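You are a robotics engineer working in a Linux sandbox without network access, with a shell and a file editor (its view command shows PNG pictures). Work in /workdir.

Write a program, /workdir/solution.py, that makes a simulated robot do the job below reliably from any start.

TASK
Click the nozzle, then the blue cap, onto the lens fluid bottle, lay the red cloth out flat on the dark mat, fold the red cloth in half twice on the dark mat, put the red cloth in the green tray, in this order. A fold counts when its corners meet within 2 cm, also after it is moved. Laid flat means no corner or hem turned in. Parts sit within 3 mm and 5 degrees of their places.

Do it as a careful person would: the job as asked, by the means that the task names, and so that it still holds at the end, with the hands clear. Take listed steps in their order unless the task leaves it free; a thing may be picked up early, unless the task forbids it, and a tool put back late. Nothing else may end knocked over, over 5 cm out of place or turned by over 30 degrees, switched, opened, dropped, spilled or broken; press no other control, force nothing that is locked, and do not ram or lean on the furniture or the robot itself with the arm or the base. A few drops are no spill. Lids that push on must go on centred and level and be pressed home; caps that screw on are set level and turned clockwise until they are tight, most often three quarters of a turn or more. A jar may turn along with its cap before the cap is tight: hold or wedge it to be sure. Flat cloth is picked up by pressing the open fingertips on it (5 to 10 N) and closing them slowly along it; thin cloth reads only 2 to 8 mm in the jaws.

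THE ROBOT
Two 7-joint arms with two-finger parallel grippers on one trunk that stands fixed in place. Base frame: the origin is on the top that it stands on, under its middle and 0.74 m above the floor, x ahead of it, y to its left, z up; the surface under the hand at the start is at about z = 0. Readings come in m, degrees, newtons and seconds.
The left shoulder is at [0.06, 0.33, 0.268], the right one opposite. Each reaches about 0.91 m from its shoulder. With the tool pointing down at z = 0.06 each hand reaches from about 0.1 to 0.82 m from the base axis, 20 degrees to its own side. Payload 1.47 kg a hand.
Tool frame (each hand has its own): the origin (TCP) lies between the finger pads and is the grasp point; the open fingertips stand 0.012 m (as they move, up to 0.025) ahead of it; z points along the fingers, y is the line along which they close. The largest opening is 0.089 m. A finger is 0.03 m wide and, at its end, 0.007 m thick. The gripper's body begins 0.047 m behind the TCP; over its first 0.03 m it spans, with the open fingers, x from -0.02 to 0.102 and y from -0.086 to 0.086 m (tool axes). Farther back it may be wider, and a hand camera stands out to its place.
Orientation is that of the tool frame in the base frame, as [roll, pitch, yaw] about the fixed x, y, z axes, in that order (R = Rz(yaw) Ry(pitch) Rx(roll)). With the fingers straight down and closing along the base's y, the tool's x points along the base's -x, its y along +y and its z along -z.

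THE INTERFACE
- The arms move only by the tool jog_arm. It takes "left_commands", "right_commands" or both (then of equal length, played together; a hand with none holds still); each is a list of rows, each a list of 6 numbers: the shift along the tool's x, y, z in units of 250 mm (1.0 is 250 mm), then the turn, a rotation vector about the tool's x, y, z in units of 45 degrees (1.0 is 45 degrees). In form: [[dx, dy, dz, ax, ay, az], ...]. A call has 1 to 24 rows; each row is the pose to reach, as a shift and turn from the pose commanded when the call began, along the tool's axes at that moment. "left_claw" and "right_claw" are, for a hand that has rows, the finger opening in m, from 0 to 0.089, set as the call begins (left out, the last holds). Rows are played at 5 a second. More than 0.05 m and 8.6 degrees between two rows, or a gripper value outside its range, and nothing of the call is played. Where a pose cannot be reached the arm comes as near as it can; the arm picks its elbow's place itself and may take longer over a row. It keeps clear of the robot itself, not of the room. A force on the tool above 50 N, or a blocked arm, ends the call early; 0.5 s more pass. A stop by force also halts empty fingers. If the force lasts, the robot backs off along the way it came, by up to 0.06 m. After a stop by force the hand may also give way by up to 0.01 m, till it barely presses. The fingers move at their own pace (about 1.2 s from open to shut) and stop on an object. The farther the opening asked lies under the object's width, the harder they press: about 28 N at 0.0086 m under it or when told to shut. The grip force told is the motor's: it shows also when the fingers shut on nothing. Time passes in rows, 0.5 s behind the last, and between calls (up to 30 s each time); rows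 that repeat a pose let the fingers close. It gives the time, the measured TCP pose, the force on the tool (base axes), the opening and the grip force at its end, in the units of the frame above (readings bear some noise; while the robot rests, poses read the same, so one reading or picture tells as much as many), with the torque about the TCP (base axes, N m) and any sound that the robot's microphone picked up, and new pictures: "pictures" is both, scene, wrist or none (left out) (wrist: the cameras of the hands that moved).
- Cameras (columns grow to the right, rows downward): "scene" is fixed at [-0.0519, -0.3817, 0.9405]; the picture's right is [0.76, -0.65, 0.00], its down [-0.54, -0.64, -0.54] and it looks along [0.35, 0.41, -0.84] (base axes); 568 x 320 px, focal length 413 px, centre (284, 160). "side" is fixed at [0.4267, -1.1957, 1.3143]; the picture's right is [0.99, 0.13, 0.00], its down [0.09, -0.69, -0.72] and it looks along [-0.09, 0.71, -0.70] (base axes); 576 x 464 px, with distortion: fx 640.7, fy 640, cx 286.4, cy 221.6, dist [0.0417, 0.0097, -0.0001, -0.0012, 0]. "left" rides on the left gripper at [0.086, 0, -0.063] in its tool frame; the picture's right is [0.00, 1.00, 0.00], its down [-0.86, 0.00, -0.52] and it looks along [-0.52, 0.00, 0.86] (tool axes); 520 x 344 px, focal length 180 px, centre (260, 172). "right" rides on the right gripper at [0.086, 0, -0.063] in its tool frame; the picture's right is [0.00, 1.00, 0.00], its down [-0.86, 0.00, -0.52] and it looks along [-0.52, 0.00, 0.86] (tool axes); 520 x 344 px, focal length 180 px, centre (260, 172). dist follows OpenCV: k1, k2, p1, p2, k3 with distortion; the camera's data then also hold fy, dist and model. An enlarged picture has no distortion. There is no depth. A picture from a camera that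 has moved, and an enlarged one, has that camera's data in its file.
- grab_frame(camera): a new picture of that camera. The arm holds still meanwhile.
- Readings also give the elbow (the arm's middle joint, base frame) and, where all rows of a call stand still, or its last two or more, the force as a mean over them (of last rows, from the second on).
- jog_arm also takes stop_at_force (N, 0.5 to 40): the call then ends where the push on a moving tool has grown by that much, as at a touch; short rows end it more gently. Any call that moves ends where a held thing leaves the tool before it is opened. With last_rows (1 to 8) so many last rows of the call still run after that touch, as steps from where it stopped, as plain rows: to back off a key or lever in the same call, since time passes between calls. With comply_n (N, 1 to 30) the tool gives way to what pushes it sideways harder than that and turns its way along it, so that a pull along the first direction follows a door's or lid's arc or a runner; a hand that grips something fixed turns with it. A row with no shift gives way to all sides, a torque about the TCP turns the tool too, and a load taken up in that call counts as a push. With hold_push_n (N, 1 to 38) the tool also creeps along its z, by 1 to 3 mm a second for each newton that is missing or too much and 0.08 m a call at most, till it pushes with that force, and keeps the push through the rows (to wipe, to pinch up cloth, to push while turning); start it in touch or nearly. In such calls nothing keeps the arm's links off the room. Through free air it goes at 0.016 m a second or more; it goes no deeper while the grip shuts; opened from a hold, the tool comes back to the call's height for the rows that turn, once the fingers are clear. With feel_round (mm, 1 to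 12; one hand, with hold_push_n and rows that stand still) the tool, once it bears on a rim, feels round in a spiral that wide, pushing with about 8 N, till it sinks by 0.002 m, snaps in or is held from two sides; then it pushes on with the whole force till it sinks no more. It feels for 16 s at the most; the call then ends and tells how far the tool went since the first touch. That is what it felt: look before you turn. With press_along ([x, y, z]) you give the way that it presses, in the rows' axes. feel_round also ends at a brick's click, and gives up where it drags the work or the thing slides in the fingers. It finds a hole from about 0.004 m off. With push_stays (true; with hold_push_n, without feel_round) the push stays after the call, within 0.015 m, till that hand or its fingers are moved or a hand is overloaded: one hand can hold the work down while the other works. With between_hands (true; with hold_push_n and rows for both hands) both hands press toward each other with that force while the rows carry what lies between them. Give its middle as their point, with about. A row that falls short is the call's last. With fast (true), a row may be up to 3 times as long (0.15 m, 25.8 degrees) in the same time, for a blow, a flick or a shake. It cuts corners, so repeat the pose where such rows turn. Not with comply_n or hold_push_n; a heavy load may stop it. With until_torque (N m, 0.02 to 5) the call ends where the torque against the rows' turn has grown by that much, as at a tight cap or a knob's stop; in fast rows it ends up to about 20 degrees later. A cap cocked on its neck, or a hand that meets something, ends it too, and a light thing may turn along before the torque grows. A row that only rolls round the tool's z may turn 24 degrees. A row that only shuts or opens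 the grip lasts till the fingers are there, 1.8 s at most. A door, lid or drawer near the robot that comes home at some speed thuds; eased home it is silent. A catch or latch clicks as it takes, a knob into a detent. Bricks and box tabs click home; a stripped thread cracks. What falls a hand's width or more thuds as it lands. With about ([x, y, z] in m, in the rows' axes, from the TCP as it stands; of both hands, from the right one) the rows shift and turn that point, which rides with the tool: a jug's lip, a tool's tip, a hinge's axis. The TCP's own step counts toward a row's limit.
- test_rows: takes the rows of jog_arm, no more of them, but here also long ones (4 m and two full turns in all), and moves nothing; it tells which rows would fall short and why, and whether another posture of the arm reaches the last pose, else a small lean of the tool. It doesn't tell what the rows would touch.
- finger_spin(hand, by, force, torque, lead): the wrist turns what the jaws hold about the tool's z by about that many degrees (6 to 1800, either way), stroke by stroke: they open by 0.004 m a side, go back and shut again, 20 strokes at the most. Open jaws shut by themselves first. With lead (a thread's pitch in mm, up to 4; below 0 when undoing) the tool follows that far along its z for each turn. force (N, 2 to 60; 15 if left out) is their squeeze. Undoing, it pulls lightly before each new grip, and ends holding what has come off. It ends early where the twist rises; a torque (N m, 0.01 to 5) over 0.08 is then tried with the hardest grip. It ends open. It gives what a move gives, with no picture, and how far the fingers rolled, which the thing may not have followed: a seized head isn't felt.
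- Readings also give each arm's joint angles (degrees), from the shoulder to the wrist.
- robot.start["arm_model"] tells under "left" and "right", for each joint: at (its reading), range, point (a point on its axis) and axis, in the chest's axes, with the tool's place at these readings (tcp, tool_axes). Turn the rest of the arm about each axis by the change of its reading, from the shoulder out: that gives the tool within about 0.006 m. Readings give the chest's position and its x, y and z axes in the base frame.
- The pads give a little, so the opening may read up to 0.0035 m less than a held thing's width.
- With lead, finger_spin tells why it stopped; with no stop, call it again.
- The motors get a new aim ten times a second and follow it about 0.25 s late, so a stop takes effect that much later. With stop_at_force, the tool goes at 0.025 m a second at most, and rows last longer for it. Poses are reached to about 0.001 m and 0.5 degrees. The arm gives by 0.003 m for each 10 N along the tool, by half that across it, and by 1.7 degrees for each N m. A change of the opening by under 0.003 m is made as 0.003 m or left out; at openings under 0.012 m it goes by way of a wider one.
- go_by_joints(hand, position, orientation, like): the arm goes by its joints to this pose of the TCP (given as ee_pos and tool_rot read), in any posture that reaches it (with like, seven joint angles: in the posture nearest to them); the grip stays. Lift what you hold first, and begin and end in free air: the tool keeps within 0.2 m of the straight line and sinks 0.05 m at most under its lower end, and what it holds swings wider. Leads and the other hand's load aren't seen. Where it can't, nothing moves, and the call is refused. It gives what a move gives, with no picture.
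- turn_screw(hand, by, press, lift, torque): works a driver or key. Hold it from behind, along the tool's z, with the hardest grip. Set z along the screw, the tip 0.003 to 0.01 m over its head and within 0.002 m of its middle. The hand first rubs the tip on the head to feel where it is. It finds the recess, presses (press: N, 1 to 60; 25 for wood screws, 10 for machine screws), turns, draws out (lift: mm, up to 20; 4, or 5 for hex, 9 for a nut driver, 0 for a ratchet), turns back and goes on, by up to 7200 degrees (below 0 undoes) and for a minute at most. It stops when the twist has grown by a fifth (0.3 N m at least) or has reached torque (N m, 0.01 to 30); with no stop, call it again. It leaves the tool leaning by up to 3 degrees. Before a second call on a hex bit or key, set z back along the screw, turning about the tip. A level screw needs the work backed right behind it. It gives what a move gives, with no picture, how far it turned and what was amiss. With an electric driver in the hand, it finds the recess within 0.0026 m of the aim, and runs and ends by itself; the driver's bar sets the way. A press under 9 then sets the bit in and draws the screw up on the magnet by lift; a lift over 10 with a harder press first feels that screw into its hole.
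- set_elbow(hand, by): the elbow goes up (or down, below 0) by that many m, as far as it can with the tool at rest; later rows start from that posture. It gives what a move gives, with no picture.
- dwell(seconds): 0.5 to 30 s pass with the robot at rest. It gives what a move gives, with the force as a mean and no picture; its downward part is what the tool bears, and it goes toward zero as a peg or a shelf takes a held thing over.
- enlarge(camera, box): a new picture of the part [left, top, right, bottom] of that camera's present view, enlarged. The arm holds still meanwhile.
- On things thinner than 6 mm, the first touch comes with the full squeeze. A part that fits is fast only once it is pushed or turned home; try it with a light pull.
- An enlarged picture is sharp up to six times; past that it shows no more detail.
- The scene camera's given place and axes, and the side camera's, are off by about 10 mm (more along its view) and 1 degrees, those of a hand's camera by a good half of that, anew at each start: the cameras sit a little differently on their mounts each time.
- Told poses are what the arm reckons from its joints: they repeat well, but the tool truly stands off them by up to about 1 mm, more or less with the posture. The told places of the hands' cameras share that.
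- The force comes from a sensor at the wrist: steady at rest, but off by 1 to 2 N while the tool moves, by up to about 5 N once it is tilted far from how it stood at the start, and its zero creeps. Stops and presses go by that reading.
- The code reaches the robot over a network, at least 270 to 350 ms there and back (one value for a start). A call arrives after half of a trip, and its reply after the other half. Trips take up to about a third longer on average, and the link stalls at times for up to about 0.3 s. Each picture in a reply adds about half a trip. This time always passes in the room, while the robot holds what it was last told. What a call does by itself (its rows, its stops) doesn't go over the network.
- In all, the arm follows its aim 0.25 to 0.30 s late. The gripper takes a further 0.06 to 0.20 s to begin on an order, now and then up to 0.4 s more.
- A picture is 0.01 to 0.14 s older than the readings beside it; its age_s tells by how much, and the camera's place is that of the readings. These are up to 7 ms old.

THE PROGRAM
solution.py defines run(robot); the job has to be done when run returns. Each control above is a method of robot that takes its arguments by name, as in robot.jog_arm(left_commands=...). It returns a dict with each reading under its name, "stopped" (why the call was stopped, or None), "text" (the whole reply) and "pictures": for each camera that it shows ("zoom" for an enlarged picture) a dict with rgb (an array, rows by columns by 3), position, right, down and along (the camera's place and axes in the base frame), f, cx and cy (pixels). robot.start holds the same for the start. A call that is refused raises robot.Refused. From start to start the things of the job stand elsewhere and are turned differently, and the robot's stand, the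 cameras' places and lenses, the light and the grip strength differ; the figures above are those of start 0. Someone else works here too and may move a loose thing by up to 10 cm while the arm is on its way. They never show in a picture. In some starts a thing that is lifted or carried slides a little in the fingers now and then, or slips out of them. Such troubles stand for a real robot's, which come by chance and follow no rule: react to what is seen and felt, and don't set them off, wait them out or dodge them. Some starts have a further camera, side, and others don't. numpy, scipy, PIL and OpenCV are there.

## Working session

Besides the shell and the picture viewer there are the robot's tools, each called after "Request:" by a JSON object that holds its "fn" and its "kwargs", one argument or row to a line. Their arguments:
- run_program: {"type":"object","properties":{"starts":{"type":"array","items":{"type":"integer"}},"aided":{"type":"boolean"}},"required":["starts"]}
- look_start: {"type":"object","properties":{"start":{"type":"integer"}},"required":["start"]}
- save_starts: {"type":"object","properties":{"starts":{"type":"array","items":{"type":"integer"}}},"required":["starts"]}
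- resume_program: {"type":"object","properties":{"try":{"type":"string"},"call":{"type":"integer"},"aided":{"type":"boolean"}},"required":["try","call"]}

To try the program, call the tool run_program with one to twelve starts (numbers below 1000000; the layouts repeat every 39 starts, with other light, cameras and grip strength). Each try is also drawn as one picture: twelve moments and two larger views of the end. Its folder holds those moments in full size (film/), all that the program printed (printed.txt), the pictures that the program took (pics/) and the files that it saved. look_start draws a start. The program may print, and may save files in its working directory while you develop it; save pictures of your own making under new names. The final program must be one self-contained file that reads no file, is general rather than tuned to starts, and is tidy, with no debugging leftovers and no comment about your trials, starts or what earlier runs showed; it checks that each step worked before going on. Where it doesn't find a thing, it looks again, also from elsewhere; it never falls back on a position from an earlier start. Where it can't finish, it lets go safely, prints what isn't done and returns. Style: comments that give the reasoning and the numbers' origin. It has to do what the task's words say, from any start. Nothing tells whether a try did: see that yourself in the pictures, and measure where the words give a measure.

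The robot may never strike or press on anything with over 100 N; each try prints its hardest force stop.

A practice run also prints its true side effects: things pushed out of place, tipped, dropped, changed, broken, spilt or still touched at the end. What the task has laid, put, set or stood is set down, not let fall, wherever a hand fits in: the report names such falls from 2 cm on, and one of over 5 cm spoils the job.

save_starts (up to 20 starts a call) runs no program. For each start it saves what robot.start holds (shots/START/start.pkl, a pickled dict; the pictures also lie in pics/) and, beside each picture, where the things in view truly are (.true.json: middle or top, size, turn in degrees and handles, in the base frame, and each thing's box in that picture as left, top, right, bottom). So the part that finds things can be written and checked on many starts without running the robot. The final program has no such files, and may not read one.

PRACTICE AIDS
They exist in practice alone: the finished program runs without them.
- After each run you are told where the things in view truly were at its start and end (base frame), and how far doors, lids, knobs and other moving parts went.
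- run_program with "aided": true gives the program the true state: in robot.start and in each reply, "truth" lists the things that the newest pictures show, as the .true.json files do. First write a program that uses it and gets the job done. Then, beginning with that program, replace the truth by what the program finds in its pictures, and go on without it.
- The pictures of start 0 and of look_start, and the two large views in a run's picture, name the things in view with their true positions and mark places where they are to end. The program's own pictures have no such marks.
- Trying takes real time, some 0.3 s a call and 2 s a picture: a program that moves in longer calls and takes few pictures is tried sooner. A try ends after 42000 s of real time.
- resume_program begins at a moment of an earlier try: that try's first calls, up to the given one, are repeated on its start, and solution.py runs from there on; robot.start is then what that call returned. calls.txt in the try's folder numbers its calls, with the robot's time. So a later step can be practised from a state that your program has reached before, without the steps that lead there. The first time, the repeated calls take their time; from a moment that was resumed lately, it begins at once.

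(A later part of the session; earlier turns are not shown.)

```bash
cd /workdir && wc -l dev/*.py && cat dev/bench.py
```

```text
    37 dev/aid.py
    13 dev/aid2.py
    33 dev/aid3.py
   347 dev/assemble.py
   344 dev/assemble_v4.py
   147 dev/bench.py
   126 dev/bench_v4.py
   233 dev/cloth.py
   231 dev/cloth_v11.py
   176 dev/cloth_v2.py
   184 dev/cloth_v3.py
   179 dev/cloth_v4.py
   208 dev/cloth_v5.py
   213 dev/cloth_v6.py
   207 dev/cloth_v7.py
   218 dev/cloth_v8.py
   229 dev/cloth_v9.py
   192 dev/clothsee.py
   152 dev/clothsee_v1.py
   150 dev/clothsee_v2.py
   173 dev/clothsee_v3.py
   192 dev/clothsee_v4.py
    40 dev/devtools.py
    23 dev/e1.py
    24 dev/e2.py
    24 dev/e3.py
    18 dev/e4.py
   472 dev/flatten.py
   457 dev/flatten_v10.py
   457 dev/flatten_v12.py
   284 dev/flatten_v2.py
   302 dev/flatten_v4.py
   319 dev/flatten_v5.py
   363 dev/flatten_v6.py
   370 dev/flatten_v7.py
   388 dev/flatten_v8.py
   412 dev/flatten_v9.py
   353 dev/fold.py
    86 dev/fold2x.py
   281 dev/fold_v10.py
   281 dev/fold_v11.py
   273 dev/fold_v12.py
   264 dev/fold_v13.py
   291 dev/fold_v14.py
   270 dev/fold_v15.py
   292 dev/fold_v16.py
   303 dev/fold_v17_swing.py
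   297 dev/fold_v18.py
   349 dev/fold_v19.py
   173 dev/fold_v2.py
   193 dev/fold_v3.py
   247 dev/fold_v4.py
   256 dev/fold_v5.py
   251 dev/fold_v6.py
   247 dev/fold_v7.py
   265 dev/fold_v8.py
   248 dev/fold_v9.py
   103 dev/hooks.py
    92 dev/lib0.py
    58 dev/main.py
    60 dev/main_v1.py
    64 dev/main_v2.py
    65 dev/main_v3.py
    64 dev/main_v4.py
    74 dev/main_v5.py
    58 dev/main_v6.py
   233 dev/motion.py
   215 dev/motion_v4.py
   410 dev/old_cloth.py
    34 dev/r10.py
    17 dev/r11.py
    46 dev/r12.py
     9 dev/r13.py
    26 dev/r14.py
    57 dev/r15.py
    48 dev/r16.py
    34 dev/r17.py
    37 dev/r18.py
    42 dev/r19.py
    52 dev/r20.py
    78 dev/r21.py
     2 dev/r22.py
    40 dev/r23.py
    28 dev/r24.py
    44 dev/r25.py
    45 dev/r26.py
    25 dev/r27.py
    27 dev/r28.py
    26 dev/r29.py
    20 dev/r30.py
    34 dev/r31.py
    41 dev/r32.py
    56 dev/r33.py
     1 dev/r34.py
    40 dev/r35.py
     1 dev/r36.py
     8 dev/r37.py
    24 dev/r38.py
    10 dev/r39.py
     1 dev/r40.py
     1 dev/r41.py
     8 dev/r42.py
    24 dev/r43.py
     1 dev/r44.py
     3 dev/r6.py
     9 dev/r7.py
    27 dev/r8.py
    43 dev/r9.py
    21 dev/res.py
    20 dev/res2.py
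    78 dev/space.py
    75 dev/space_v4.py
   137 dev/things.py
   226 dev/vision.py
    37 dev/x1.py
    18 dev/x2.py
    34 dev/x3.py
    56 dev/x4.py
   133 dev/x5.py
   110 dev/x6.py
    69 dev/x7.py
    34 dev/xbase.py
 16770 total

FINGERTIP = 0.025   # nearly shut, the fingertips stand this far ahead of the TCP
CLEAR = 0.20        # at this height the fingers pass over everything on the table
NEAR = 0.42         # this near its shoulder a hand can swing and turn clear of the wall
# Views of the table before the robot (hand, place and height of the camera, yaw), each wrist turned three ways.
SURVEY = (("right", (0.36, 0.0), 0.36, -80), ("right", (0.26, -0.03), 0.40, 10), ("right", (0.28, 0.03), 0.42, 100),
          ("left", (0.38, 0.18), 0.45, 0), ("left", (0.36, 0.12), 0.36, -100), ("left", (0.38, 0.25), 0.40, 90))


def drawn_in(hand, pose):
    return pose.but(xy=SHOULDER[hand][:2] + NEAR * heading(arm_azimuth(hand, pose.xy)), z=min(pose.z, 0.35), lean=(0, 0))


def by_fingertips(hand, xy, yaw, lean=(0.0, 0.0)):
    """The pose whose shut fingertips touch the table at xy."""
    pose = within_reach(hand, Pose(xy, FINGERTIP, wrist_yaw(hand, xy, yaw), lean))
    return pose.but(xy=pose.xy - FINGERTIP * pose.R[:2, 2])


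def astride(hand, xy, yaw, lean=(0.0, 0.0)):
    """The pose whose open fingertips touch the table to both sides of xy.

    For reach it may only lean along the gap between them, or one finger would stay in the air. It
    then stands on the fingers' rear corners, 15 mm from their middle, so it goes forward for that.
    """
    yaw = wrist_yaw(hand, xy, yaw)
    for more in sorted(range(-39, 40, 3), key=abs):
        pose = Pose(xy + heading(yaw) * np.clip(more / 600, -0.01, 0.01), FINGERTIP, yaw, lean + heading(yaw) * more)
        pose = pose.but(xy=pose.xy - FINGERTIP * pose.R[:2, 2])
        if 0.148 < stretch(hand, pose) < 0.635:
            return pose
    return Pose(xy, FINGERTIP, yaw, lean)


class Bench(Arms):
    """The arms with their cameras, and what they have found out about the table."""

    def __init__(self, robot):
        super().__init__(robot)
        self.room = Room()
        self.mounts = {hand: np.zeros(6) for hand in HANDS}
        # Where a hand waits: high, on its own side, out of the other hand's way and view.
        self.parking = {"left": Pose((0.26, 0.48), 0.28, 10), "right": Pose((0.33, -0.38), 0.30, 0)}

    def go(self, hand, pose):
        """Take an empty hand to a pose high over the table, with its fingers open. True if it got there."""
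        if self.aim[hand].z < CLEAR - 0.01 or self.opening(hand) < OPEN - 0.005:
            self.move({hand: self.aim[hand].but(z=max(CLEAR, self.aim[hand].z))}, claw=OPEN)
        stops = [pose]
        if self.room.mat is not None and self.arc_room(hand, self.aim[hand], pose) < 0.02:
            stops = [drawn_in(hand, end) for end in (self.aim[hand], pose) if arm_radius(hand, end.xy) > NEAR + 0.01] + stops
        for stop in stops:
            try:
                if not self.swing(hand, stop):
                    return False
            except self.robot.Refused:
                if self.room.mat is None or self.room.before_wall(body(hand, within_reach(hand, stop))) > 0:
                    self.move({hand: within_reach(hand, stop)}, rest=1, stop_at_force=15)
        return dist(self.aim[hand].p, pose.p) < 0.015

    def arc_room(self, hand, a, b):
        """Going by its joints, a hand swings round its shoulder; how far from the wall does it stay at the least?"""
        radius = max(arm_radius(hand, a.xy), arm_radius(hand, b.xy))
        bearings = np.linspace(arm_azimuth(hand, a.xy), arm_azimuth(hand, b.xy), 9)
        poses = [a.toward(b, t).but(xy=SHOULDER[hand][:2] + radius * heading(bearing))
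                 for t, bearing in zip(np.linspace(0, 1, 9), bearings)]
        return min(self.room.before_wall(body(hand, pose)[:9]) for pose in poses)

    def park(self, hand):
        if dist(self.aim[hand].p, self.parking[hand].p) > 0.01:
            self.go(hand, self.parking[hand])

    def picture(self, hand):
        """A new picture. The camera's told place strays from the told tool by a millimetre, so it is worked out anew."""
        data = self.note(self.robot.grab_frame(camera=hand))["pictures"][hand]
        pose = self.measured(hand)
        return Picture({**data, "position": pose.p + pose.R @ CAMERA_IN_TOOL}, self.mounts[hand])

    def close_up(self, hand, picture, points, border=8):
        """An enlarged picture of the part of the present view that holds these points."""
        pixels = picture.project(points)
        low = np.maximum(pixels.min(axis=0) - border, 0)
        high = np.minimum(pixels.max(axis=0) + border, picture.rgb.shape[1::-1])
        box = [int(edge) for edge in (*low, *high)]
        data = self.robot.enlarge(camera=hand, box=box)["pictures"]["zoom"]
        return Picture({**data, "position": picture.data["position"]}, self.mounts[hand])

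    def look(self, hand, xy, height, yaw):
        if self.room.mat is not None:
            # The walls behind the mat and to its left leave no room to look from farther out.
            xy = np.minimum(xy, self.room.mat.middle + (0.17, 0.25))
        # Nor can the arm fold up so far as to look down close by its shoulder.
        xy = xy + heading(arm_azimuth(hand, xy)) * max(0.2 - arm_radius(hand, xy), 0)
        self.park(OTHER[hand])
        self.go(hand, camera_over(hand, xy, height, yaw))
        return self.picture(hand)

    def survey(self):
        """Find the mat and the tray, and calibrate both hand cameras on the mat's edges."""
        self.park("left")
        views = []
        for aside in (0.0, -0.06, 0.06):
            for hand, (x, y), height, yaw in SURVEY:
                views.append((hand, self.look(hand, (x, y + aside), height, yaw).data))
            mat = find_mat([Picture(data) for _, data in views])
            if mat is not None:
                mounts, mat, error = calibrate(views, mat)
                LOG("CALIB", error, mat.middle, mat.size, mounts)  #DEV
                if error < 0.6 and dist(mat.size, MAT_SIZE) < 0.015:
                    self.mounts, self.room.mat = mounts, mat
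                    self.parking["left"] = Pose((0.26, max(0.48, mat.middle[1] + 0.36)), 0.28, 10)
                    return self.find_tray()
        raise Failed("the dark mat is nowhere in sight")

    def find_tray(self):
        """Look for the tray beside the mat, and measure it from straight above."""
        mat = self.room.mat
        around = mat.middle + (0.1, -0.35) if self.room.tray is None else self.room.tray.middle
        for turn in (0, 0, -30, 30, 0):
            tray = spot_tray(self.look("right", around, 0.42, turn), mat)
            if tray is None:
                around = around + (-0.06, turn / 200)
            elif dist(tray.middle, around) < 0.07 and np.abs(tray.size - TRAY_SIZE).max() < 0.012:
                self.room.tray = Rectangle(tray.middle, tray.yaw, (TRAY_SIZE, TRAY_SIZE))
                LOG("TRAY", tray.middle, tray.yaw, tray.size, tr(self, "green tray"))  #DEV
                return
            else:
                around = np.minimum(tray.middle, mat.middle + 0.2)
        # With the cloth over its rim the tray can't be measured, and its last place stands.
        if self.room.tray is None:
            raise Failed("the green tray is nowhere in sight")

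    def touch(self, hand, pose, thickness=0.012):
        """Lower the hand at this place until the fingertips meet what lies there, no thicker than told."""
        # The force reading wavers while the tool moves, so a stop in mid-air is no touch.
        for _ in range(3):
            self.move({hand: pose.but(z=FINGERTIP - 0.02)}, speed=0.025, stop_at_force=3)
            if self.aim[hand].z < FINGERTIP + thickness:
                return True
        return False

    def shift(self, hands, by=(0.0, 0.0), up=0.0, **options):
        return self.move({hand: self.aim[hand].but(xy=self.aim[hand].xy + by, z=self.aim[hand].z + up)
                          for hand in hands}, **options)

    def rise(self, hands, z=CLEAR, **options):
        return self.move({hand: within_reach(hand, self.aim[hand].but(z=z)) for hand in hands}, **options)
```

```bash
cd /workdir && cat dev/fold.py
```

```text
class Place(collections.namedtuple("Place", "middle course face tilt floor lead")):
    """Where and how a packet is laid.

    The course is the azimuth from its middle toward its held corner; the face tells which of its halves
    lies below (1 or -1); the tilt is the hand's last; the lead is how much farther than need be it is drawn.
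    """

    @property
    def front(self):
        """The way that the second fold faces."""
        return heading(self.course - 45 * self.face)

    @property
    def square(self):
        return Rectangle(self.middle, self.course + 45, (SIDE / 2, SIDE / 2))


class Folder(ClothWork):
    """Folds the flat cloth twice and takes it to the tray.

    Each fold pinches the middle line at both ends and lifts it: the halves then hang face to face,
    corner on corner, and are drawn down onto the mat together.
    """

    def __init__(self, bench):
        super().__init__(bench)
        self.loose = []     # where the cloth's own corners lie while it is folded
        self.lays = []      # the places where the packet has been laid down

    @staticmethod
    def fold_path(grips, ridge, end, tilt):
        """Two-hand poses that lift a pinched ridge, turn it to an azimuth and lay it down at `end`.

        Where the layers bend out of the jaws, the upper one takes the shorter way and so sticks out
        behind. In the end the fingers are therefore tilted back, which lessens that bend.
        """
        way, turn, middle = heading(ridge - 90), wrap(ridge - bearing(grips)), midpoint(grips)
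        hang = [swung(grips, middle + (end - way * 0.235 - middle) * t, 0.178, turn * t) for t in np.linspace(0, 1, 5)]
        # The cloth lies 6 mm thick at its bend, and fingers that have bitten deeper need room too.
        low = 0.006 + (FINGERTIP - grips["right"].z) * np.cos(np.radians(tilt))
        # The ridge's distance before its last place, and its height; the halves hang 0.148 m under it.
        steps = ((0.235, 0.165), (0.225, 0.132), (0.16, 0.112), (0.065, low + 0.026), (0.022, low + 0.002))
        lay = [swung(grips, end - way * before, height, turn, tilt * (before < 0.1)) for before, height in steps]
        # Going on a little with the jaws ajar, the rear finger brushes the ridge down.
        return hang, lay, {hand: pose.but(xy=pose.xy + way * 0.037, z=pose.z + 0.004) for hand, pose in lay[-1].items()}

    def lay_fold(self, grips, ridge, end, tilt):
        bench, way = self.bench, heading(ridge - 90)
        hang, lay, brush = self.fold_path(grips, ridge, end, tilt)
        self.carry(hang + lay[:1], speed=0.1, turn=28, rest=3)
        offsets(self, "hung", way)  #DEV
        self.carry(lay[1:], speed=0.12, turn=30, rest=1)
        offsets(self, "laid", way)  #DEV
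        bench.stay(HANDS, 2, claw=0.022)
        bench.move(by_hand([brush, carried(brush, midpoint(brush), 0.09)]), speed=0.08)
        bench.move(above(carried(hang[-1], midpoint(brush) - way * 0.04, CLEAR)))
        offsets(self, "released", way)  #DEV
        self.room.things["cloth"] = end - way * SIDE / 4
        return way

    def strip_places(self):
        """Ridge azimuths and places for the first fold that keep the strip on the mat and free, best first."""
        mat, places = self.room.mat, []
        # The strip is left aslant, so that for the second fold the hands stand side by side.
        for ridge in (105, 115, 125, 133):
            for middle in mat.middle + np.mgrid[-0.04:0.09:0.02, -0.09:0.08:0.02].reshape(2, -1).T:
                strip = Rectangle(middle, ridge, (SIDE, SIDE / 2))
                rim = np.linspace(strip.corners(), np.roll(strip.corners(), 1, axis=0), 6)
                if mat.outside(rim).max() < -0.015 and self.room.tray.outside(rim).min() > 0.025 \
                        and strip.outside(self.room.things["bottle"]) > 0.06:
                    places.append((dist(middle, (0.41, 0.14)) + abs(ridge - 125) / 300, ridge, middle))
        return [(ridge, middle + heading(ridge - 90) * SIDE / 4) for _, ridge, middle in sorted(places, key=lambda p: p[0])]

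    def corner_heights(self, shape):
        """How high the flat cloth's corners stand. Seen from aside, a raised corner moves against the lines of its hems."""
        picture = self.bench.look("left", shape.middle + (0, 0.25), 0.42, 0)
        other = find_cloth(self.bench.close_up("left", picture, at_height(shape.line, 0.002)), self.room.mat, shape.middle, 0.26)
        if other is None or dist(other.middle, shape.middle) > 0.01:
            raise Setback("the cloth is no longer where it was")
        parallax, heights = (shape.plan.camera - other.plan.camera)[:2] / 0.42, []
        for corner in shape.corners:
            out = unit(corner - shape.middle)
            before, after = ((view.line @ out).max() - (view.corners @ out).max() for view in (shape, other))
            heights.append((after - before) * (parallax @ out) / max((parallax @ out) ** 2, 0.05))
        LOG("HEIGHTS", (1000 * np.array(heights)).round(1), "true", [round(1000 * min(shape.C, key=lambda q: dist(q[:2], c))[2]) for c in shape.corners], "at", [round(azimuth(c - shape.middle)) for c in shape.corners], "par", parallax)  #DEV
        return np.array(heights)

    def strip_grips(self, shape, heights):
        """For each way round that the cloth can be folded, the grips that the hands have room for; the best way first.

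        The half behind the ridge ends up outside the packet, where a corner that curls up would dig into
        the mat or stand off. Inside, it is held flat.
        """
        options = []
        for side in range(4):
            start, end = shape.middle_line(side)
            across = unit(end - start)
            ends, turn = (end - across * 0.015, start + across * 0.015), abs(wrap(azimuth(across) - 115))
            grips = [{hand: astride(hand, xy, azimuth(across) + flip) for hand, xy, flip in zip(HANDS, ends, flips)}
                     for flips in ((0, 180), (180, 180), (0, 0), (180, 0))]
            # Up to 2 mm, a height may be an error of measurement.
            curl = max(*heights[(shape.corners - start) @ left_of(across) > 0], 0.002)
            if turn < 130:
                options.append((curl + turn / 100000, [poses for poses in grips if self.grip_room(poses) > 0.002]))
        return [grips for _, grips in sorted(options, key=lambda option: option[0])]

    def plan_strip(self, shape):
        """Grips, ridge azimuth, place and tilt for the first fold."""
        ways, places = self.strip_grips(shape, self.corner_heights(shape)), self.strip_places()
        for tilt, grips, (ridge, end) in itertools.product((35, 20, 0), ways, places):
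            for poses in grips:
                hang, lay, brush = self.fold_path(poses, ridge, end, tilt)
                if all(self.path_room([step]) > 0.001 for step in (brush, lay[0], lay[2], hang[0], hang[2])):
                    return poses, ridge, end, tilt
        raise Setback("the hands have no room for the first fold")

    def fold_once(self, shape):
        """Fold the flat cloth to a strip; returns the direction of its closed edge."""
        poses, ridge, end, tilt = self.plan_strip(shape)
        LOG("FOLD1", ridge, end, round(bearing(poses)), "tilt", tilt); sort_corners(self, shape, poses)  #DEV
        mark(self, [p.xy for p in poses.values()], "fold1")  #DEV
        if not self.take_ridge(poses, 0.0, 7):
            raise Setback("the first fold could not be picked up")
        self.room.ridge = float(np.clip(min(map(self.bench.opening, HANDS)), 0.0018, 0.0024))
        self.carry([carried(poses, midpoint(poses), 0.10)], speed=0.1, rest=1)
        return self.lay_fold(carried(poses, midpoint(poses), FINGERTIP, wider=0.003), ridge, end, tilt)

    def take_ridge(self, grips, least, push):
        """Pinch until each of these hands holds a ridge that is at least so thick.

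        From 6 mm on, a piece of cloth is wedged flat across the jaws. The hands then try again without
        a new look, which would only add a crease beside the first: on the very spot, then a quarter of
        the cloth's bending length to either side.
        """
        bench = self.bench
        self.hover(grips)
        for aside in (0.0, 0.0, 0.0035, -0.0035):
            poses = {hand: pose.but(xy=pose.xy + heading(bearing(grips) + 90) * aside) for hand, pose in grips.items()}
            self.set_on(poses, RIDGE)
            bench.stay(poses, 3, hold_push_n=push)
            self.draw_in(poses, push)
            if len(self.shut(poses)) < len(poses):
                push = min(push + 4, 15)
            elif all(least < bench.opening(hand) < 0.006 for hand in poses):
                return True
            self.let_out(poses, opening=RIDGE + 0.004)
        self.withdraw(poses)
        return False

    def packet_path(self, grip, place):
        """Poses that lift the cloth by its middle, take it to a place and lay it down there, that point ahead."""
        (hand,), way, middle = grip, heading(place.course), midpoint(upright(grip))
        turn, end = wrap(place.course + 90 * place.face - bearing(grip)), place.middle + way * 0.088
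        # The ridge slopes as it rises, until the corners hang nearly straight under the fingers. Every
        # third time on the mat it slopes more, so that a new try doesn't repeat the last one.
        slope = 46 if len(self.lays) % 3 == 2 and not place.floor else 40
        start = end - way * (0.28 + place.lead)
        hang = [swung(grip, middle, height, slope=slope * share) for height, share in ((0.026, 0.45), (0.045, 0.9))] \
            + [swung(grip, middle + (start - middle) * t, 0.222, turn * t, slope=slope) for t in (0, 0.5, 1)]
        # The distance before the last place, the height (the corners hang 0.19 m under the fingers), and
        # how far the hand has come round to lay the ridge level.
        steps = ((0.268 + place.lead, 0.185, 0), (0.198 + place.lead, 0.16, 0), (0.068 + place.lead / 2, 0.055, 0.5), (0, 0.014, 1))
        lay = [swung(grip, end - way * before, place.floor + height, turn - 45 * place.face * share,
                     place.tilt * place.face * share, slope * (1 - share)) for before, height, share in steps]
        brush = lay[-1][hand].but(xy=lay[-1][hand].xy + place.front * 0.022, z=lay[-1][hand].z + 0.002)
        return [[{hand: self.room.off_wall(hand, step[hand])} for step in part] for part in (hang, lay, [{hand: brush}])]

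    def places_on_mat(self):
        """Places for the packet on the mat, best first: near the tray and heading for it."""
        mat, tray, options = self.room.mat, self.room.tray, []
        for course, tilt in itertools.product(range(-45, 1, 15), (35, 20)):
            for middle in mat.middle + np.mgrid[-0.06:0.13:0.03, -0.12:0.1:0.03].reshape(2, -1).T:
                place = Place(middle, course, 1, tilt, 0.0, 0.0)
                if self.is_free(place, 0.05):
                    options.append((abs(wrap(azimuth(tray.middle - middle) - course)) + 100 * dist(middle, tray.middle) - tilt, place))
        return [place for _, place in sorted(options, key=lambda option: option[0])]

    def places_past_rim(self):
        """Places on the mat to which the packet's tail is drawn over the tray's rim, best first.

        The layers cling to each other more than to the mat, so on the bare mat the lowest keeps any slack
        that it has got on touching down. The rim combs that out.
        """
        tray, options = self.room.tray, []
        for course, aside, tilt in itertools.product(range(90, 160, 5), (-0.03, 0, 0.03, 0.06), (35, 20)):
            line = tray.middle + heading(course + 90) * aside + np.outer(np.arange(0, 0.42, 0.01), heading(course))
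            rim = line[tray.outside(line) < 0][-1]
            places = (Place(middle, course, -1, tilt, 0.0, max(dist(middle, rim) - 0.15, 0)) for middle in line[20:])
            for place in itertools.islice((place for place in places if self.is_free(place, 0.03)), 1):
                options.append((abs(wrap(course - tray.yaw, 45)) + 200 * (place.lead + abs(aside)) - tilt, place))
        return [place for _, place in sorted(options, key=lambda option: option[0])]

    def is_free(self, place, from_tray):
        corners = place.square.corners()
        return self.room.mat.outside(corners).max() < -0.015 and self.room.tray.outside(corners).min() > from_tray \
            and place.square.outside(self.room.things["bottle"]) > 0.04

    def places_in_tray(self):
        """Places for the packet in the tray, best first: square with it, a little back to leave the fingers room."""
        tray, options = self.room.tray, []
        for course, tilt in itertools.product(range(-90, 1, 5), (35, 20, 5)):
            middle = tray.middle - heading(course) * 0.004 - heading(course - 45) * 0.012
            options.append((abs(wrap(course + 45 - tray.yaw, 90)) - tilt / 2, Place(middle, course, 1, tilt, 0.004, 0.0)))
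        return [place for _, place in sorted(options, key=lambda option: option[0])]

    def plan_packet(self, grips, places):
        """The first of these places that one of these grips has room for, and that grip; else the pair with most room."""
        options = []
        for (rank, place), grip in itertools.product(enumerate(places), grips):
            hang, lay, brush = self.packet_path(grip, place)
            # The hanging cloth reaches 0.11 m to either side of the fingers; it must pass the bottle and the arm's post.
            run = place.middle - np.outer(np.linspace(0.2 + place.lead, 0.06, 8), heading(place.course))
            room = min(np.linalg.norm(run - self.room.things["bottle"], axis=1).min() - 0.125, arm_radius("left", run[0]) - 0.21)
            if room > -0.02:
                room = min(room, self.grip_room(grip), *(self.room.margin({**self.bench.parking, **step}) for step in hang + lay + brush))
            options.append((room - 0.004 * rank / len(places), room, grip, place))
            # The balls that stand for the hand are some millimetres too large, which the narrow tray has to make use of.
            if room > (-0.003 if place.floor else 0.002):
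                break
        _, room, grip, place = max(options, key=lambda option: option[0])
        LOG("PACKET room %.3f" % room, place, "yaw", [round(p.yaw) for p in grip.values()], "tray %.0f" % wrap(place.course + 45 - self.room.tray.yaw, 90))  #DEV
        if room < -0.008:
            raise Setback("the hand has no room to lay the packet down")
        return grip, place

    def lay_packet(self, grip, place):
        """Hang the cloth from the hand that holds its middle and lay it down."""
        bench = self.bench
        hang, lay, (brush,) = self.packet_path(grip, place)
        self.carry(hang, speed=0.1, turn=25, rest=3)
        lag(self, grip, "hung", place.course + 90 * place.face)  #DEV
        self.carry(lay, speed=0.12, turn=30, rest=1)
        bench.stay(grip, 2, claw=0.022)
        bench.move(by_hand([brush, carried(brush, midpoint(brush), 0.09)]), speed=0.08)
        bench.move(above(carried(upright(brush), place.middle, CLEAR)))
        lag(self, grip, "free", place.course + 90 * place.face)  #DEV
        self.room.things["cloth"] = place.middle
        self.lays.append(place)

    def fold_again(self, shape, closed):
        """Fold the strip to a packet, unless the grip is poor.

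        Only the middle of the strip's closed edge is held, which is the middle of the whole cloth. All four
        corners are equally far from it, so they hang together, and both layers sag alike.
        """
        hem, edge = shape.middle_line(self.closed_side(shape, closed))
        across = unit(edge - hem)
        grip, place = self.plan_packet([{"left": astride("left", edge - across * 0.012, azimuth(across))}], self.next_places())
        mark(self, [p.xy for p in grip.values()], "fold2"); sort_corners(self, shape, grip)  #DEV
        # A ridge of both layers reads 2.8 mm or more; with a light push they slide together.
        if self.take_ridge(grip, 0.0026, 5):
            self.lay_packet(grip, place)

    def next_places(self):
        """Places on the mat; those that do without the rim are for when there is no room beside the tray."""
        return self.places_past_rim() + self.places_on_mat()

    def move_packet(self, shape, hand, places):
        """Take the packet up by the corner at which it was held and lay it down anew."""
        last = self.lays[-1]
        corner = max(shape.corners, key=lambda corner: corner @ heading(last.course))
        front = unit(np.diff(shape.lane(self.closed_side(shape, last.front), 0.5), axis=0)[0])
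        start = corner - left_of(front) * last.face * 0.017 - front * 0.05
        xy = start + front * (shape.span(start, start + front)[1] - 0.017)
        grips = [{hand: self.room.off_wall(hand, astride(hand, xy, azimuth(front) + turn))} for turn in (90, -90)]
        mark(self, [xy], "move")  #DEV
        # The outer finger, 30 mm wide, stands up to 47 mm from the grip. On the tray's rim it would push the tray away.
        finger = xy + front * 0.047 + np.outer((-0.015, 0.015), left_of(front))
        if self.room.tray.outside(xy) < 0 < self.room.tray.outside(finger).max() + 0.004:
            return
        try:
            grip, place = self.plan_packet(grips, places)
            if self.scoop(hand, tipped(grip[hand], -front * 10, 0), front):
                self.lay_packet(grip, place)
        except Setback as setback:
            print("Trying again:", setback)

    def scoop(self, hand, shut, front):
        """Take all layers at a closed edge. One finger stands off the cloth and scoops the edge up against the other."""
        bench, opening = self.bench, 0.03
        pose = shut.but(xy=shut.xy + front * (opening - 0.0055) / 2)
        self.hover({hand: pose})
        self.set_on({hand: pose}, opening, 0.018)
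        bench.stay([hand], 2, hold_push_n=4)
        for share in (0.5, 1.0):
            bench.move({hand: pose.toward(shut, share).but(z=bench.aim[hand].z)},
                       rest=1, hold_push_n=4, claw=opening - share * (opening - 0.0055))
        held = self.shut([hand])
        if not held:
            self.withdraw([hand])
        return bool(held)

    def view_strip(self, closed):
        shape = self.view(tag="strip")
        self.loose = list(np.roll(shape.corners, -self.closed_side(shape, closed), axis=0)[2:])
        return shape

    def view_packet(self):
        shape = self.view(tag="packet")
        self.loose = [min(shape.corners, key=lambda corner: corner @ heading(self.lays[-1].course))]
        return shape

    def fold_twice(self, shape):
        """Fold the flat cloth to a packet; returns its shape."""
        self.loose, self.lays = [], []
        closed = self.fold_once(shape)
        for count in range(3):
            shape = self.view_strip(closed)
            result(self, shape, "strip" if count == 0 else "again")  #DEV
            # A ridge that has been raised and let go again ruffles the strip a little.
            if not shape.is_strip(0.005 if count else 0.0):
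                raise Setback("the first fold is askew")
            try:
                self.fold_again(shape, closed)
            except Setback as setback:
                print("Trying again:", setback)
            if self.lays:
                return self.settle()
        raise Setback("the strip could not be picked up")

    def settle(self):
        """Hang the packet and lay it on the mat anew until its corners meet; returns its shape.

        The layers settle a little each time, so it is done once at least. At first much less than 2 cm is
        asked for, to be sure.
        """
        for count in itertools.count():
            shape = self.view_packet()
            result(self, shape, "packet")  #DEV
            if count and shape.is_packet(0.0013 * count) and self.room.mat.outside(shape.line).max() < 0:
                return shape
            # A packet that has fanned out isn't folded through the cloth's middle.
            if count == 5 or not shape.is_packet(0.02):
                raise Setback("the second fold is askew")
            self.move_packet(shape, "left", self.next_places())

    @staticmethod
    def closed_side(shape, front):
        return max(range(4), key=lambda side: unit(np.diff(shape.lane(side, 0.5), axis=0)[0]) @ front)

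    def stow(self, shape):
        """Put the packet in the tray. If it has slipped on the way, it is laid anew."""
        for count in range(5):
            self.bench.find_tray()
            self.move_packet(shape, "right", self.places_in_tray())
            shape = self.view_packet()
            result(self, shape, "tray")  #DEV
            if self.room.tray.outside(shape.line).max() < 0.005 and shape.is_packet(min(0.004 + 0.003 * count, 0.01)):
                return
            if not shape.is_packet(0.02):
                break
        raise Setback("the packet has slipped on its way to the tray")
```

```bash
cd /workdir && cat dev/motion.py dev/space.py dev/main.py
```

```text
import collections
import itertools
import re

import cv2
import numpy as np
from scipy import ndimage, optimize
from scipy.spatial.transform import Rotation

HANDS = ("left", "right")
OTHER = {"left": "right", "right": "left"}
SHOULDER = {"left": np.array([0.06, 0.33, 0.268]), "right": np.array([0.06, -0.33, 0.268])}
ROW_TIME = 0.2      # rows are played at 5 a second
MAX_ROWS = 24       # rows in one call
OPEN = 0.089        # largest opening of the jaws


class Failed(Exception):
    """A step did not work; the message says which."""


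class Setback(Exception):
    """A move on the cloth went amiss; the hands are free again, and it can be tried anew."""


def unit(v):
    v = np.asarray(v, float)
    return v / max(np.linalg.norm(v), 1e-12)


def dist(a, b):
    return float(np.linalg.norm(np.subtract(a, b)))


def azimuth(v):
    return float(np.degrees(np.arctan2(v[1], v[0])))


def heading(degrees):
    return np.array([np.cos(np.radians(degrees)), np.sin(np.radians(degrees))])


def left_of(v):
    return np.array([-v[1], v[0]])


def wrap(degrees, period=360.0):
    return (degrees + period / 2) % period - period / 2


class Pose:
    """A pose of the tool: the TCP, the azimuth of the camera's side (yaw), and a lean.

    The yaw is not wrapped, so it also says which way round the wrist has to turn. The lean is a
    level vector, in degrees, toward which the fingers point away from straight down.
    """

    def __init__(self, xy, z, yaw, lean=(0.0, 0.0)):
        self.p = np.array([xy[0], xy[1], z], float)
        self.yaw = float(yaw)
        self.lean = np.array(lean, float)

    @property
    def xy(self):
        return self.p[:2]

    @property
    def z(self):
        return self.p[2]

    @property
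    def R(self):
        tip = Rotation.from_rotvec([self.lean[1], -self.lean[0], 0.0], degrees=True)
        return (tip * Rotation.from_euler("xyz", [180, 0, self.yaw], degrees=True)).as_matrix()

    @staticmethod
    def from_matrix(p, R, yaw_near):
        lean = unit(R[:2, 2]) * np.degrees(np.arccos(np.clip(-R[2, 2], -1, 1)))
        upright = Rotation.from_rotvec([-lean[1], lean[0], 0.0], degrees=True).as_matrix() @ R
        return Pose(p, p[2], yaw_near + wrap(azimuth(upright[:, 0]) - yaw_near), lean)

    def but(self, xy=None, z=None, yaw=None, lean=None):
        return Pose(self.xy if xy is None else xy, self.z if z is None else z,
                    self.yaw if yaw is None else yaw, self.lean if lean is None else lean)

    def toward(self, other, t):
        p = self.p + (other.p - self.p) * t
        return Pose(p, p[2], self.yaw + (other.yaw - self.yaw) * t,
                    self.lean + (other.lean - self.lean) * t)


def arm_azimuth(hand, xy):
    return azimuth(np.asarray(xy)[:2] - SHOULDER[hand][:2])


def arm_radius(hand, xy):
    return dist(np.asarray(xy)[:2], SHOULDER[hand][:2])


def wrist_yaw(hand, xy, yaw, period=360.0):
    """The equal of this yaw that leaves the last joint nearest the middle of its range."""
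    middle = arm_azimuth(hand, xy)
    return middle + wrap(yaw - middle, period)


def stretch(hand, pose):
    """Distance from shoulder to wrist centre (arm model: 0.247 m up the tool, 0.076 m inward)."""
    along = pose.R[:, 2]
    flange = pose.p - 0.247 * along - SHOULDER[hand]
    return float(np.linalg.norm(flange - 0.076 * unit(flange - along * (flange @ along))))


def within_reach(hand, pose):
    """The pose, leant outward or inward as far as the arm needs.

    By the arm model the wrist can be 0.135 to 0.649 m from the shoulder; these limits leave some bend.
    """
    outward = heading(arm_azimuth(hand, pose.xy)) * (1 if stretch(hand, pose) > 0.4 else -1)
    for lean in range(0, 70, 2):
        leant = pose.but(lean=pose.lean + outward * lean)
        if 0.155 < stretch(hand, leant) < 0.62:
            break
    return leant


class Arms:
    """The robot's two arms, moved in base coordinates."""

    def __init__(self, robot):
        self.robot = robot
        self.reading = robot.start
        self.aim = {hand: self.measured(hand) for hand in HANDS}
        self.pushed = set()
        self.snaps = 0

    def note(self, reply):
        if "left_ee_pos" in reply:
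            self.reading = reply
            self.snaps += reply["text"].count("snap")
        return reply

    def measured(self, hand):
        p = np.array(self.reading[hand + "_ee_pos"], float)
        R = Rotation.from_euler("xyz", self.reading[hand + "_tool_rot"], degrees=True).as_matrix()
        # The last joint tells which turn the wrist is on; the two arms are mirror images.
        joint = self.reading[hand + "_joint angles"][6]
        return Pose.from_matrix(p, R, arm_azimuth(hand, p) + (joint if hand == "left" else -joint))

    def opening(self, hand):
        return self.reading[hand + "_grip_width"]

    def force(self, hand):
        return np.array(self.reading[hand + "_contact_force"], float)

    def rows(self, hand, poses):
        p, R = self.aim[hand].p, self.aim[hand].R
        return [[*map(float, R.T @ (pose.p - p) / 0.25),
                 *map(float, Rotation.from_matrix(R.T @ pose.R).as_rotvec(degrees=True) / 45)]
                for pose in poses]

    def play(self, paths, claw=None, **options):
        """Play equally long lists of poses, one a row. True if they were all reached."""
        first = 0
        while first < len(next(iter(paths.values()))):
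            call = dict(options)
            for hand, path in paths.items():
                call[hand + "_commands"] = self.rows(hand, path[first:first + MAX_ROWS])
                if claw is not None and first == 0:
                    call[hand + "_claw"] = float(claw)
            reply = self.note(self.robot.jog_arm(**call))
            cut = bool(reply["stopped"]) or "out of reach" in reply["text"]
            for hand, path in paths.items():
                # A held push leaves the commanded pose deeper than the tool, by an untold amount;
                # the two agree again once the tool has been moved into free air.
                last = path[first:first + MAX_ROWS][-1]
                if "hold_push_n" in options:
                    self.pushed.add(hand)
                    last = self.measured(hand)
                elif hand in self.pushed and last.z > self.aim[hand].z + 0.01:
                    self.pushed.remove(hand)
                    last = self.measured(hand)
                self.aim[hand] = self.measured(hand) if cut else last
            # The robot also tells of a lost thing when fingers merely come off one; the grips are checked afterwards.
            lost = re.search(r"row (\d+) [^:]*: the held thing left", reply["text"])
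            if lost:
                rest = {hand: path[first + int(lost[1]) - 1:] for hand, path in paths.items()}
                lead = self.paths({hand: path[0] for hand, path in rest.items()}, 0.15, 30)
                return self.play({hand: lead[hand] + rest[hand][1:] for hand in paths}, **options)
            if cut:
                return False
            first += MAX_ROWS
        return True

    def paths(self, goals, speed, turn):
        """Rows that go through poses (a pose or a list for each hand) in straight lines, the hands in step."""
        paths = {hand: [self.aim[hand]] for hand in goals}
        for leg in zip(*(goal if isinstance(goal, list) else [goal] for goal in goals.values())):
            starts = [path[-1] for path in paths.values()]
            seconds = max(max(dist(a.p, b.p) / speed, (abs(a.yaw - b.yaw) + dist(a.lean, b.lean)) / turn)
                          for a, b in zip(starts, leg))
            count = max(1, int(np.ceil(seconds / ROW_TIME)))
            for path, a, b in zip(paths.values(), starts, leg):
                path += [a.toward(b, step / count) for step in range(1, count + 1)]
        return {hand: path[1:] for hand, path in paths.items()}

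    def move(self, goals, speed=0.22, turn=40.0, rest=0, **options):
        """Go through poses at so many m and degrees a second, and rest for so many rows."""
        return self.play({hand: path + path[-1:] * rest for hand, path in self.paths(goals, speed, turn).items()}, **options)

    def can_go(self, goals):
        """Whether the robot, by its own reckoning, could go through these poses from here."""
        reply = self.robot.test_rows(**{hand + "_commands": self.rows(hand, path) for hand, path in goals.items()})
        LOG("TEST", reply["text"][:230])  #DEV
        return "would fall short" not in reply["text"]

    def swing(self, hand, pose):
        """Go through free air by the joints, to the posture with the elbow straight up.

        Left to themselves over many moves, the elbows wander outward until they meet a wall.
        """
        side = 1 if hand == "right" else -1
        bearing, radius = arm_azimuth(hand, pose.xy), arm_radius(hand, pose.xy)
        # Shoulder, elbow and wrist pitch need only be rough; these hold for a hand held high.
        like = [side * bearing, 170 * (radius - 0.47), 0, 195 - 190 * radius, 0, 75, side * (bearing - pose.yaw)]
        turn = Rotation.from_matrix(pose.R).as_euler("xyz", degrees=True)
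        reply = self.note(self.robot.go_by_joints(hand=hand, position=pose.p.tolist(), orientation=turn.tolist(),
                                                  like=[float(angle) for angle in like]))
        self.aim[hand] = self.measured(hand)
        self.pushed.discard(hand)
        return not reply["stopped"]

    def stay(self, hands, rows=1, **options):
        return self.play({hand: [self.aim[hand]] * rows for hand in hands}, **options)


def body(hand, pose):
    """Balls (x, y, z, radius) that cover the arm at this pose, with its elbow up.

    The hand's sizes are those told for the gripper and its camera; upper arm (0.298 m) and forearm
    (0.351 m) come from the arm model.
    """
    R, shoulder = pose.R, SHOULDER[hand]
    own = np.array([[0, 0, 0.005, 0.025], [0, 0.055, -0.055, 0.032], [0, -0.055, -0.055, 0.032],
                    [0.075, 0.025, -0.075, 0.035], [0.075, -0.025, -0.075, 0.035],
                    [0, 0, -0.09, 0.05], [0, 0, -0.14, 0.05], [0, 0, -0.19, 0.05], [0, 0, -0.25, 0.055]])
    flange = pose.p - 0.247 * R[:, 2] - shoulder
    wrist = flange - 0.076 * unit(flange - R[:, 2] * (flange @ R[:, 2]))
    span = np.linalg.norm(wrist)
    along = (0.298 ** 2 - 0.351 ** 2 + span ** 2) / (2 * span)
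    up = unit(np.array([0, 0, span ** 2]) - wrist * wrist[2])
    elbow = wrist / span * along + up * np.sqrt(max(0.298 ** 2 - along ** 2, 0))
    links = np.vstack([np.linspace(wrist, elbow, 7), np.linspace(elbow, 0 * elbow, 6)[1:]]) + shoulder
    # The links are 0.12 m thick, and the robot keeps 0.04 m more away from its shoulders.
    radii = np.r_[np.full(6, 0.06), np.linspace(0.06, 0.10, 6)]
    return np.vstack([np.c_[pose.p + own[:, :3] @ R.T, own[:, 3]], np.c_[links, radii]])


def gap(balls, others):
    between = np.linalg.norm(balls[:, None, :3] - others[None, :, :3], axis=2)
    return float((between - balls[:, None, 3] - others[None, :, 3]).min())


def post(xy, height, radius):
    return np.array([[xy[0], xy[1], z, radius] for z in np.arange(0, height + 0.001, radius)])


class Room:
    """What is known of the table: the mat, the tray and the places of the small things."""

    def __init__(self):
        self.mat = self.tray = None
        self.things = {}
        self.ridge = 0.0022     # what a ridge of one layer of cloth reads in the jaws, until the first fold tells

    def rim(self):
        """Balls that cover the tray's rim."""
        corners = self.tray.corners()
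        points = np.linspace(corners, np.roll(corners, 1, axis=0), 12).reshape(-1, 2)
        return np.c_[points, np.full((len(points), 2), TRAY_HEIGHT / 2)]

    def before_wall(self, balls):
        """A wall stands 10 cm behind the mat, and further right a window sill juts out to 6 cm."""
        free = np.where(balls[:, 1] - balls[:, 3] < self.mat.middle[1] - 0.1, 0.055, 0.085)
        return float((self.mat.middle[0] + self.mat.size[0] / 2 + free - balls[:, 0] - balls[:, 3]).min())

    def off_wall(self, hand, pose):
        """The pose, leant back about the fingertips as far as the arm's reach and the wall ask for."""
        for lean in range(0, 36, 3):
            leant = within_reach(hand, pose.but(lean=pose.lean + (lean, 0)))
            leant = leant.but(xy=pose.xy - FINGERTIP * (leant.R - pose.R)[:2, 2])
            if self.before_wall(body(hand, leant)) > 0.003:
                break
        return leant

    def arm_room(self, hand, pose):
        """How far, in m, an arm at this pose is from the ends of its joints, the wall and the robot's posts."""
        own = body(hand, pose)
        return min(0.645 - stretch(hand, pose), stretch(hand, pose) - 0.138,
                   (168 - abs(pose.yaw - arm_azimuth(hand, pose.xy))) / 1000, self.before_wall(own),
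                   gap(own[:9], np.vstack([post((0, 0), 0.3, 0.035), post(SHOULDER[hand], 0.27, 0.065)])))

    def margin(self, poses):
        """The least room, in m, that hands at work on the cloth have at these poses; below 0 they can't be there."""
        balls = {hand: body(hand, pose) for hand, pose in poses.items()}
        room = [gap(*balls.values())] if len(balls) == 2 else []
        for hand, pose in poses.items():
            room += [self.arm_room(hand, pose), arm_radius(hand, pose.xy) - 0.15,
                     gap(balls[hand], post(self.things["bottle"], 0.08, 0.026)) - 0.01]
            if pose.z < 0.055:
                room += [abs(self.tray.outside(pose.xy)) - 0.025, gap(balls[hand][1:9], self.rim())]
        return min(room)


def cloth_into_tray(bench, done):
    """Lay the cloth flat, fold it and stow it. A fold that comes out askew is opened and made anew."""
    flattener, folder = Flattener(bench), Folder(bench)
    for _ in range(10):
        del done[2:]
        shape = flattener.lay_flat(folder.loose)
        done.append(STEPS[2])
        result(folder, shape, "flat")  #DEV
        try:
            shape = folder.fold_twice(shape)
            shape = trials(folder, shape)  #DEV
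            done.append(STEPS[3])
            folder.stow(shape)
            return done.append(STEPS[4])
        except Setback as setback:
            print("Trying again:", setback)
    raise Failed("the cloth's corners would not meet")


def clear_hands(bench):
    """Set down whatever a hand still holds, and take both hands up and aside."""
    for hand in HANDS:
        try:
            if 0.0006 < bench.opening(hand) < 0.03:
                bench.touch(hand, bench.aim[hand])
                bench.stay([hand], 2, claw=0.045)
            bench.rise([hand], max(CLEAR, bench.aim[hand].z))
        except bench.robot.Refused as refusal:
            print(f"The {hand} hand can't rise: {refusal}")
    for hand in HANDS:
        bench.park(hand)


STEPS = ("click the nozzle onto the bottle", "click the blue cap on", "lay the cloth out flat",
         "fold the cloth twice", "put the cloth in the tray")


def run(robot):
    robot = Spy(robot)  #DEV
    bench, done = Bench(robot), []
    try:
        bench.survey()
        assembler = Assembler(bench)
        for part, step in zip((NOZZLE, CAP), STEPS):
            if skip_assembly(bench): done.append(step); continue  #DEV
            assembler.fit(part)
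            check(assembler, "DONE")  #DEV
            done.append(step)
        # The search for the cloth begins on the right hand's side of the table.
        bench.room.things["cloth"] = bench.room.mat.middle + (-0.1, -0.45)
        cloth_into_tray(bench, done)
    except (Failed, robot.Refused) as problem:
        print(f"Stopped: {problem}. Not done: {'; '.join(STEPS[len(done):])}.")
    except Exception: LOG("EXC", traceback.format_exc()); print("BUG")  #DEV
    clear_hands(bench)
    finish(bench)  #DEV
```

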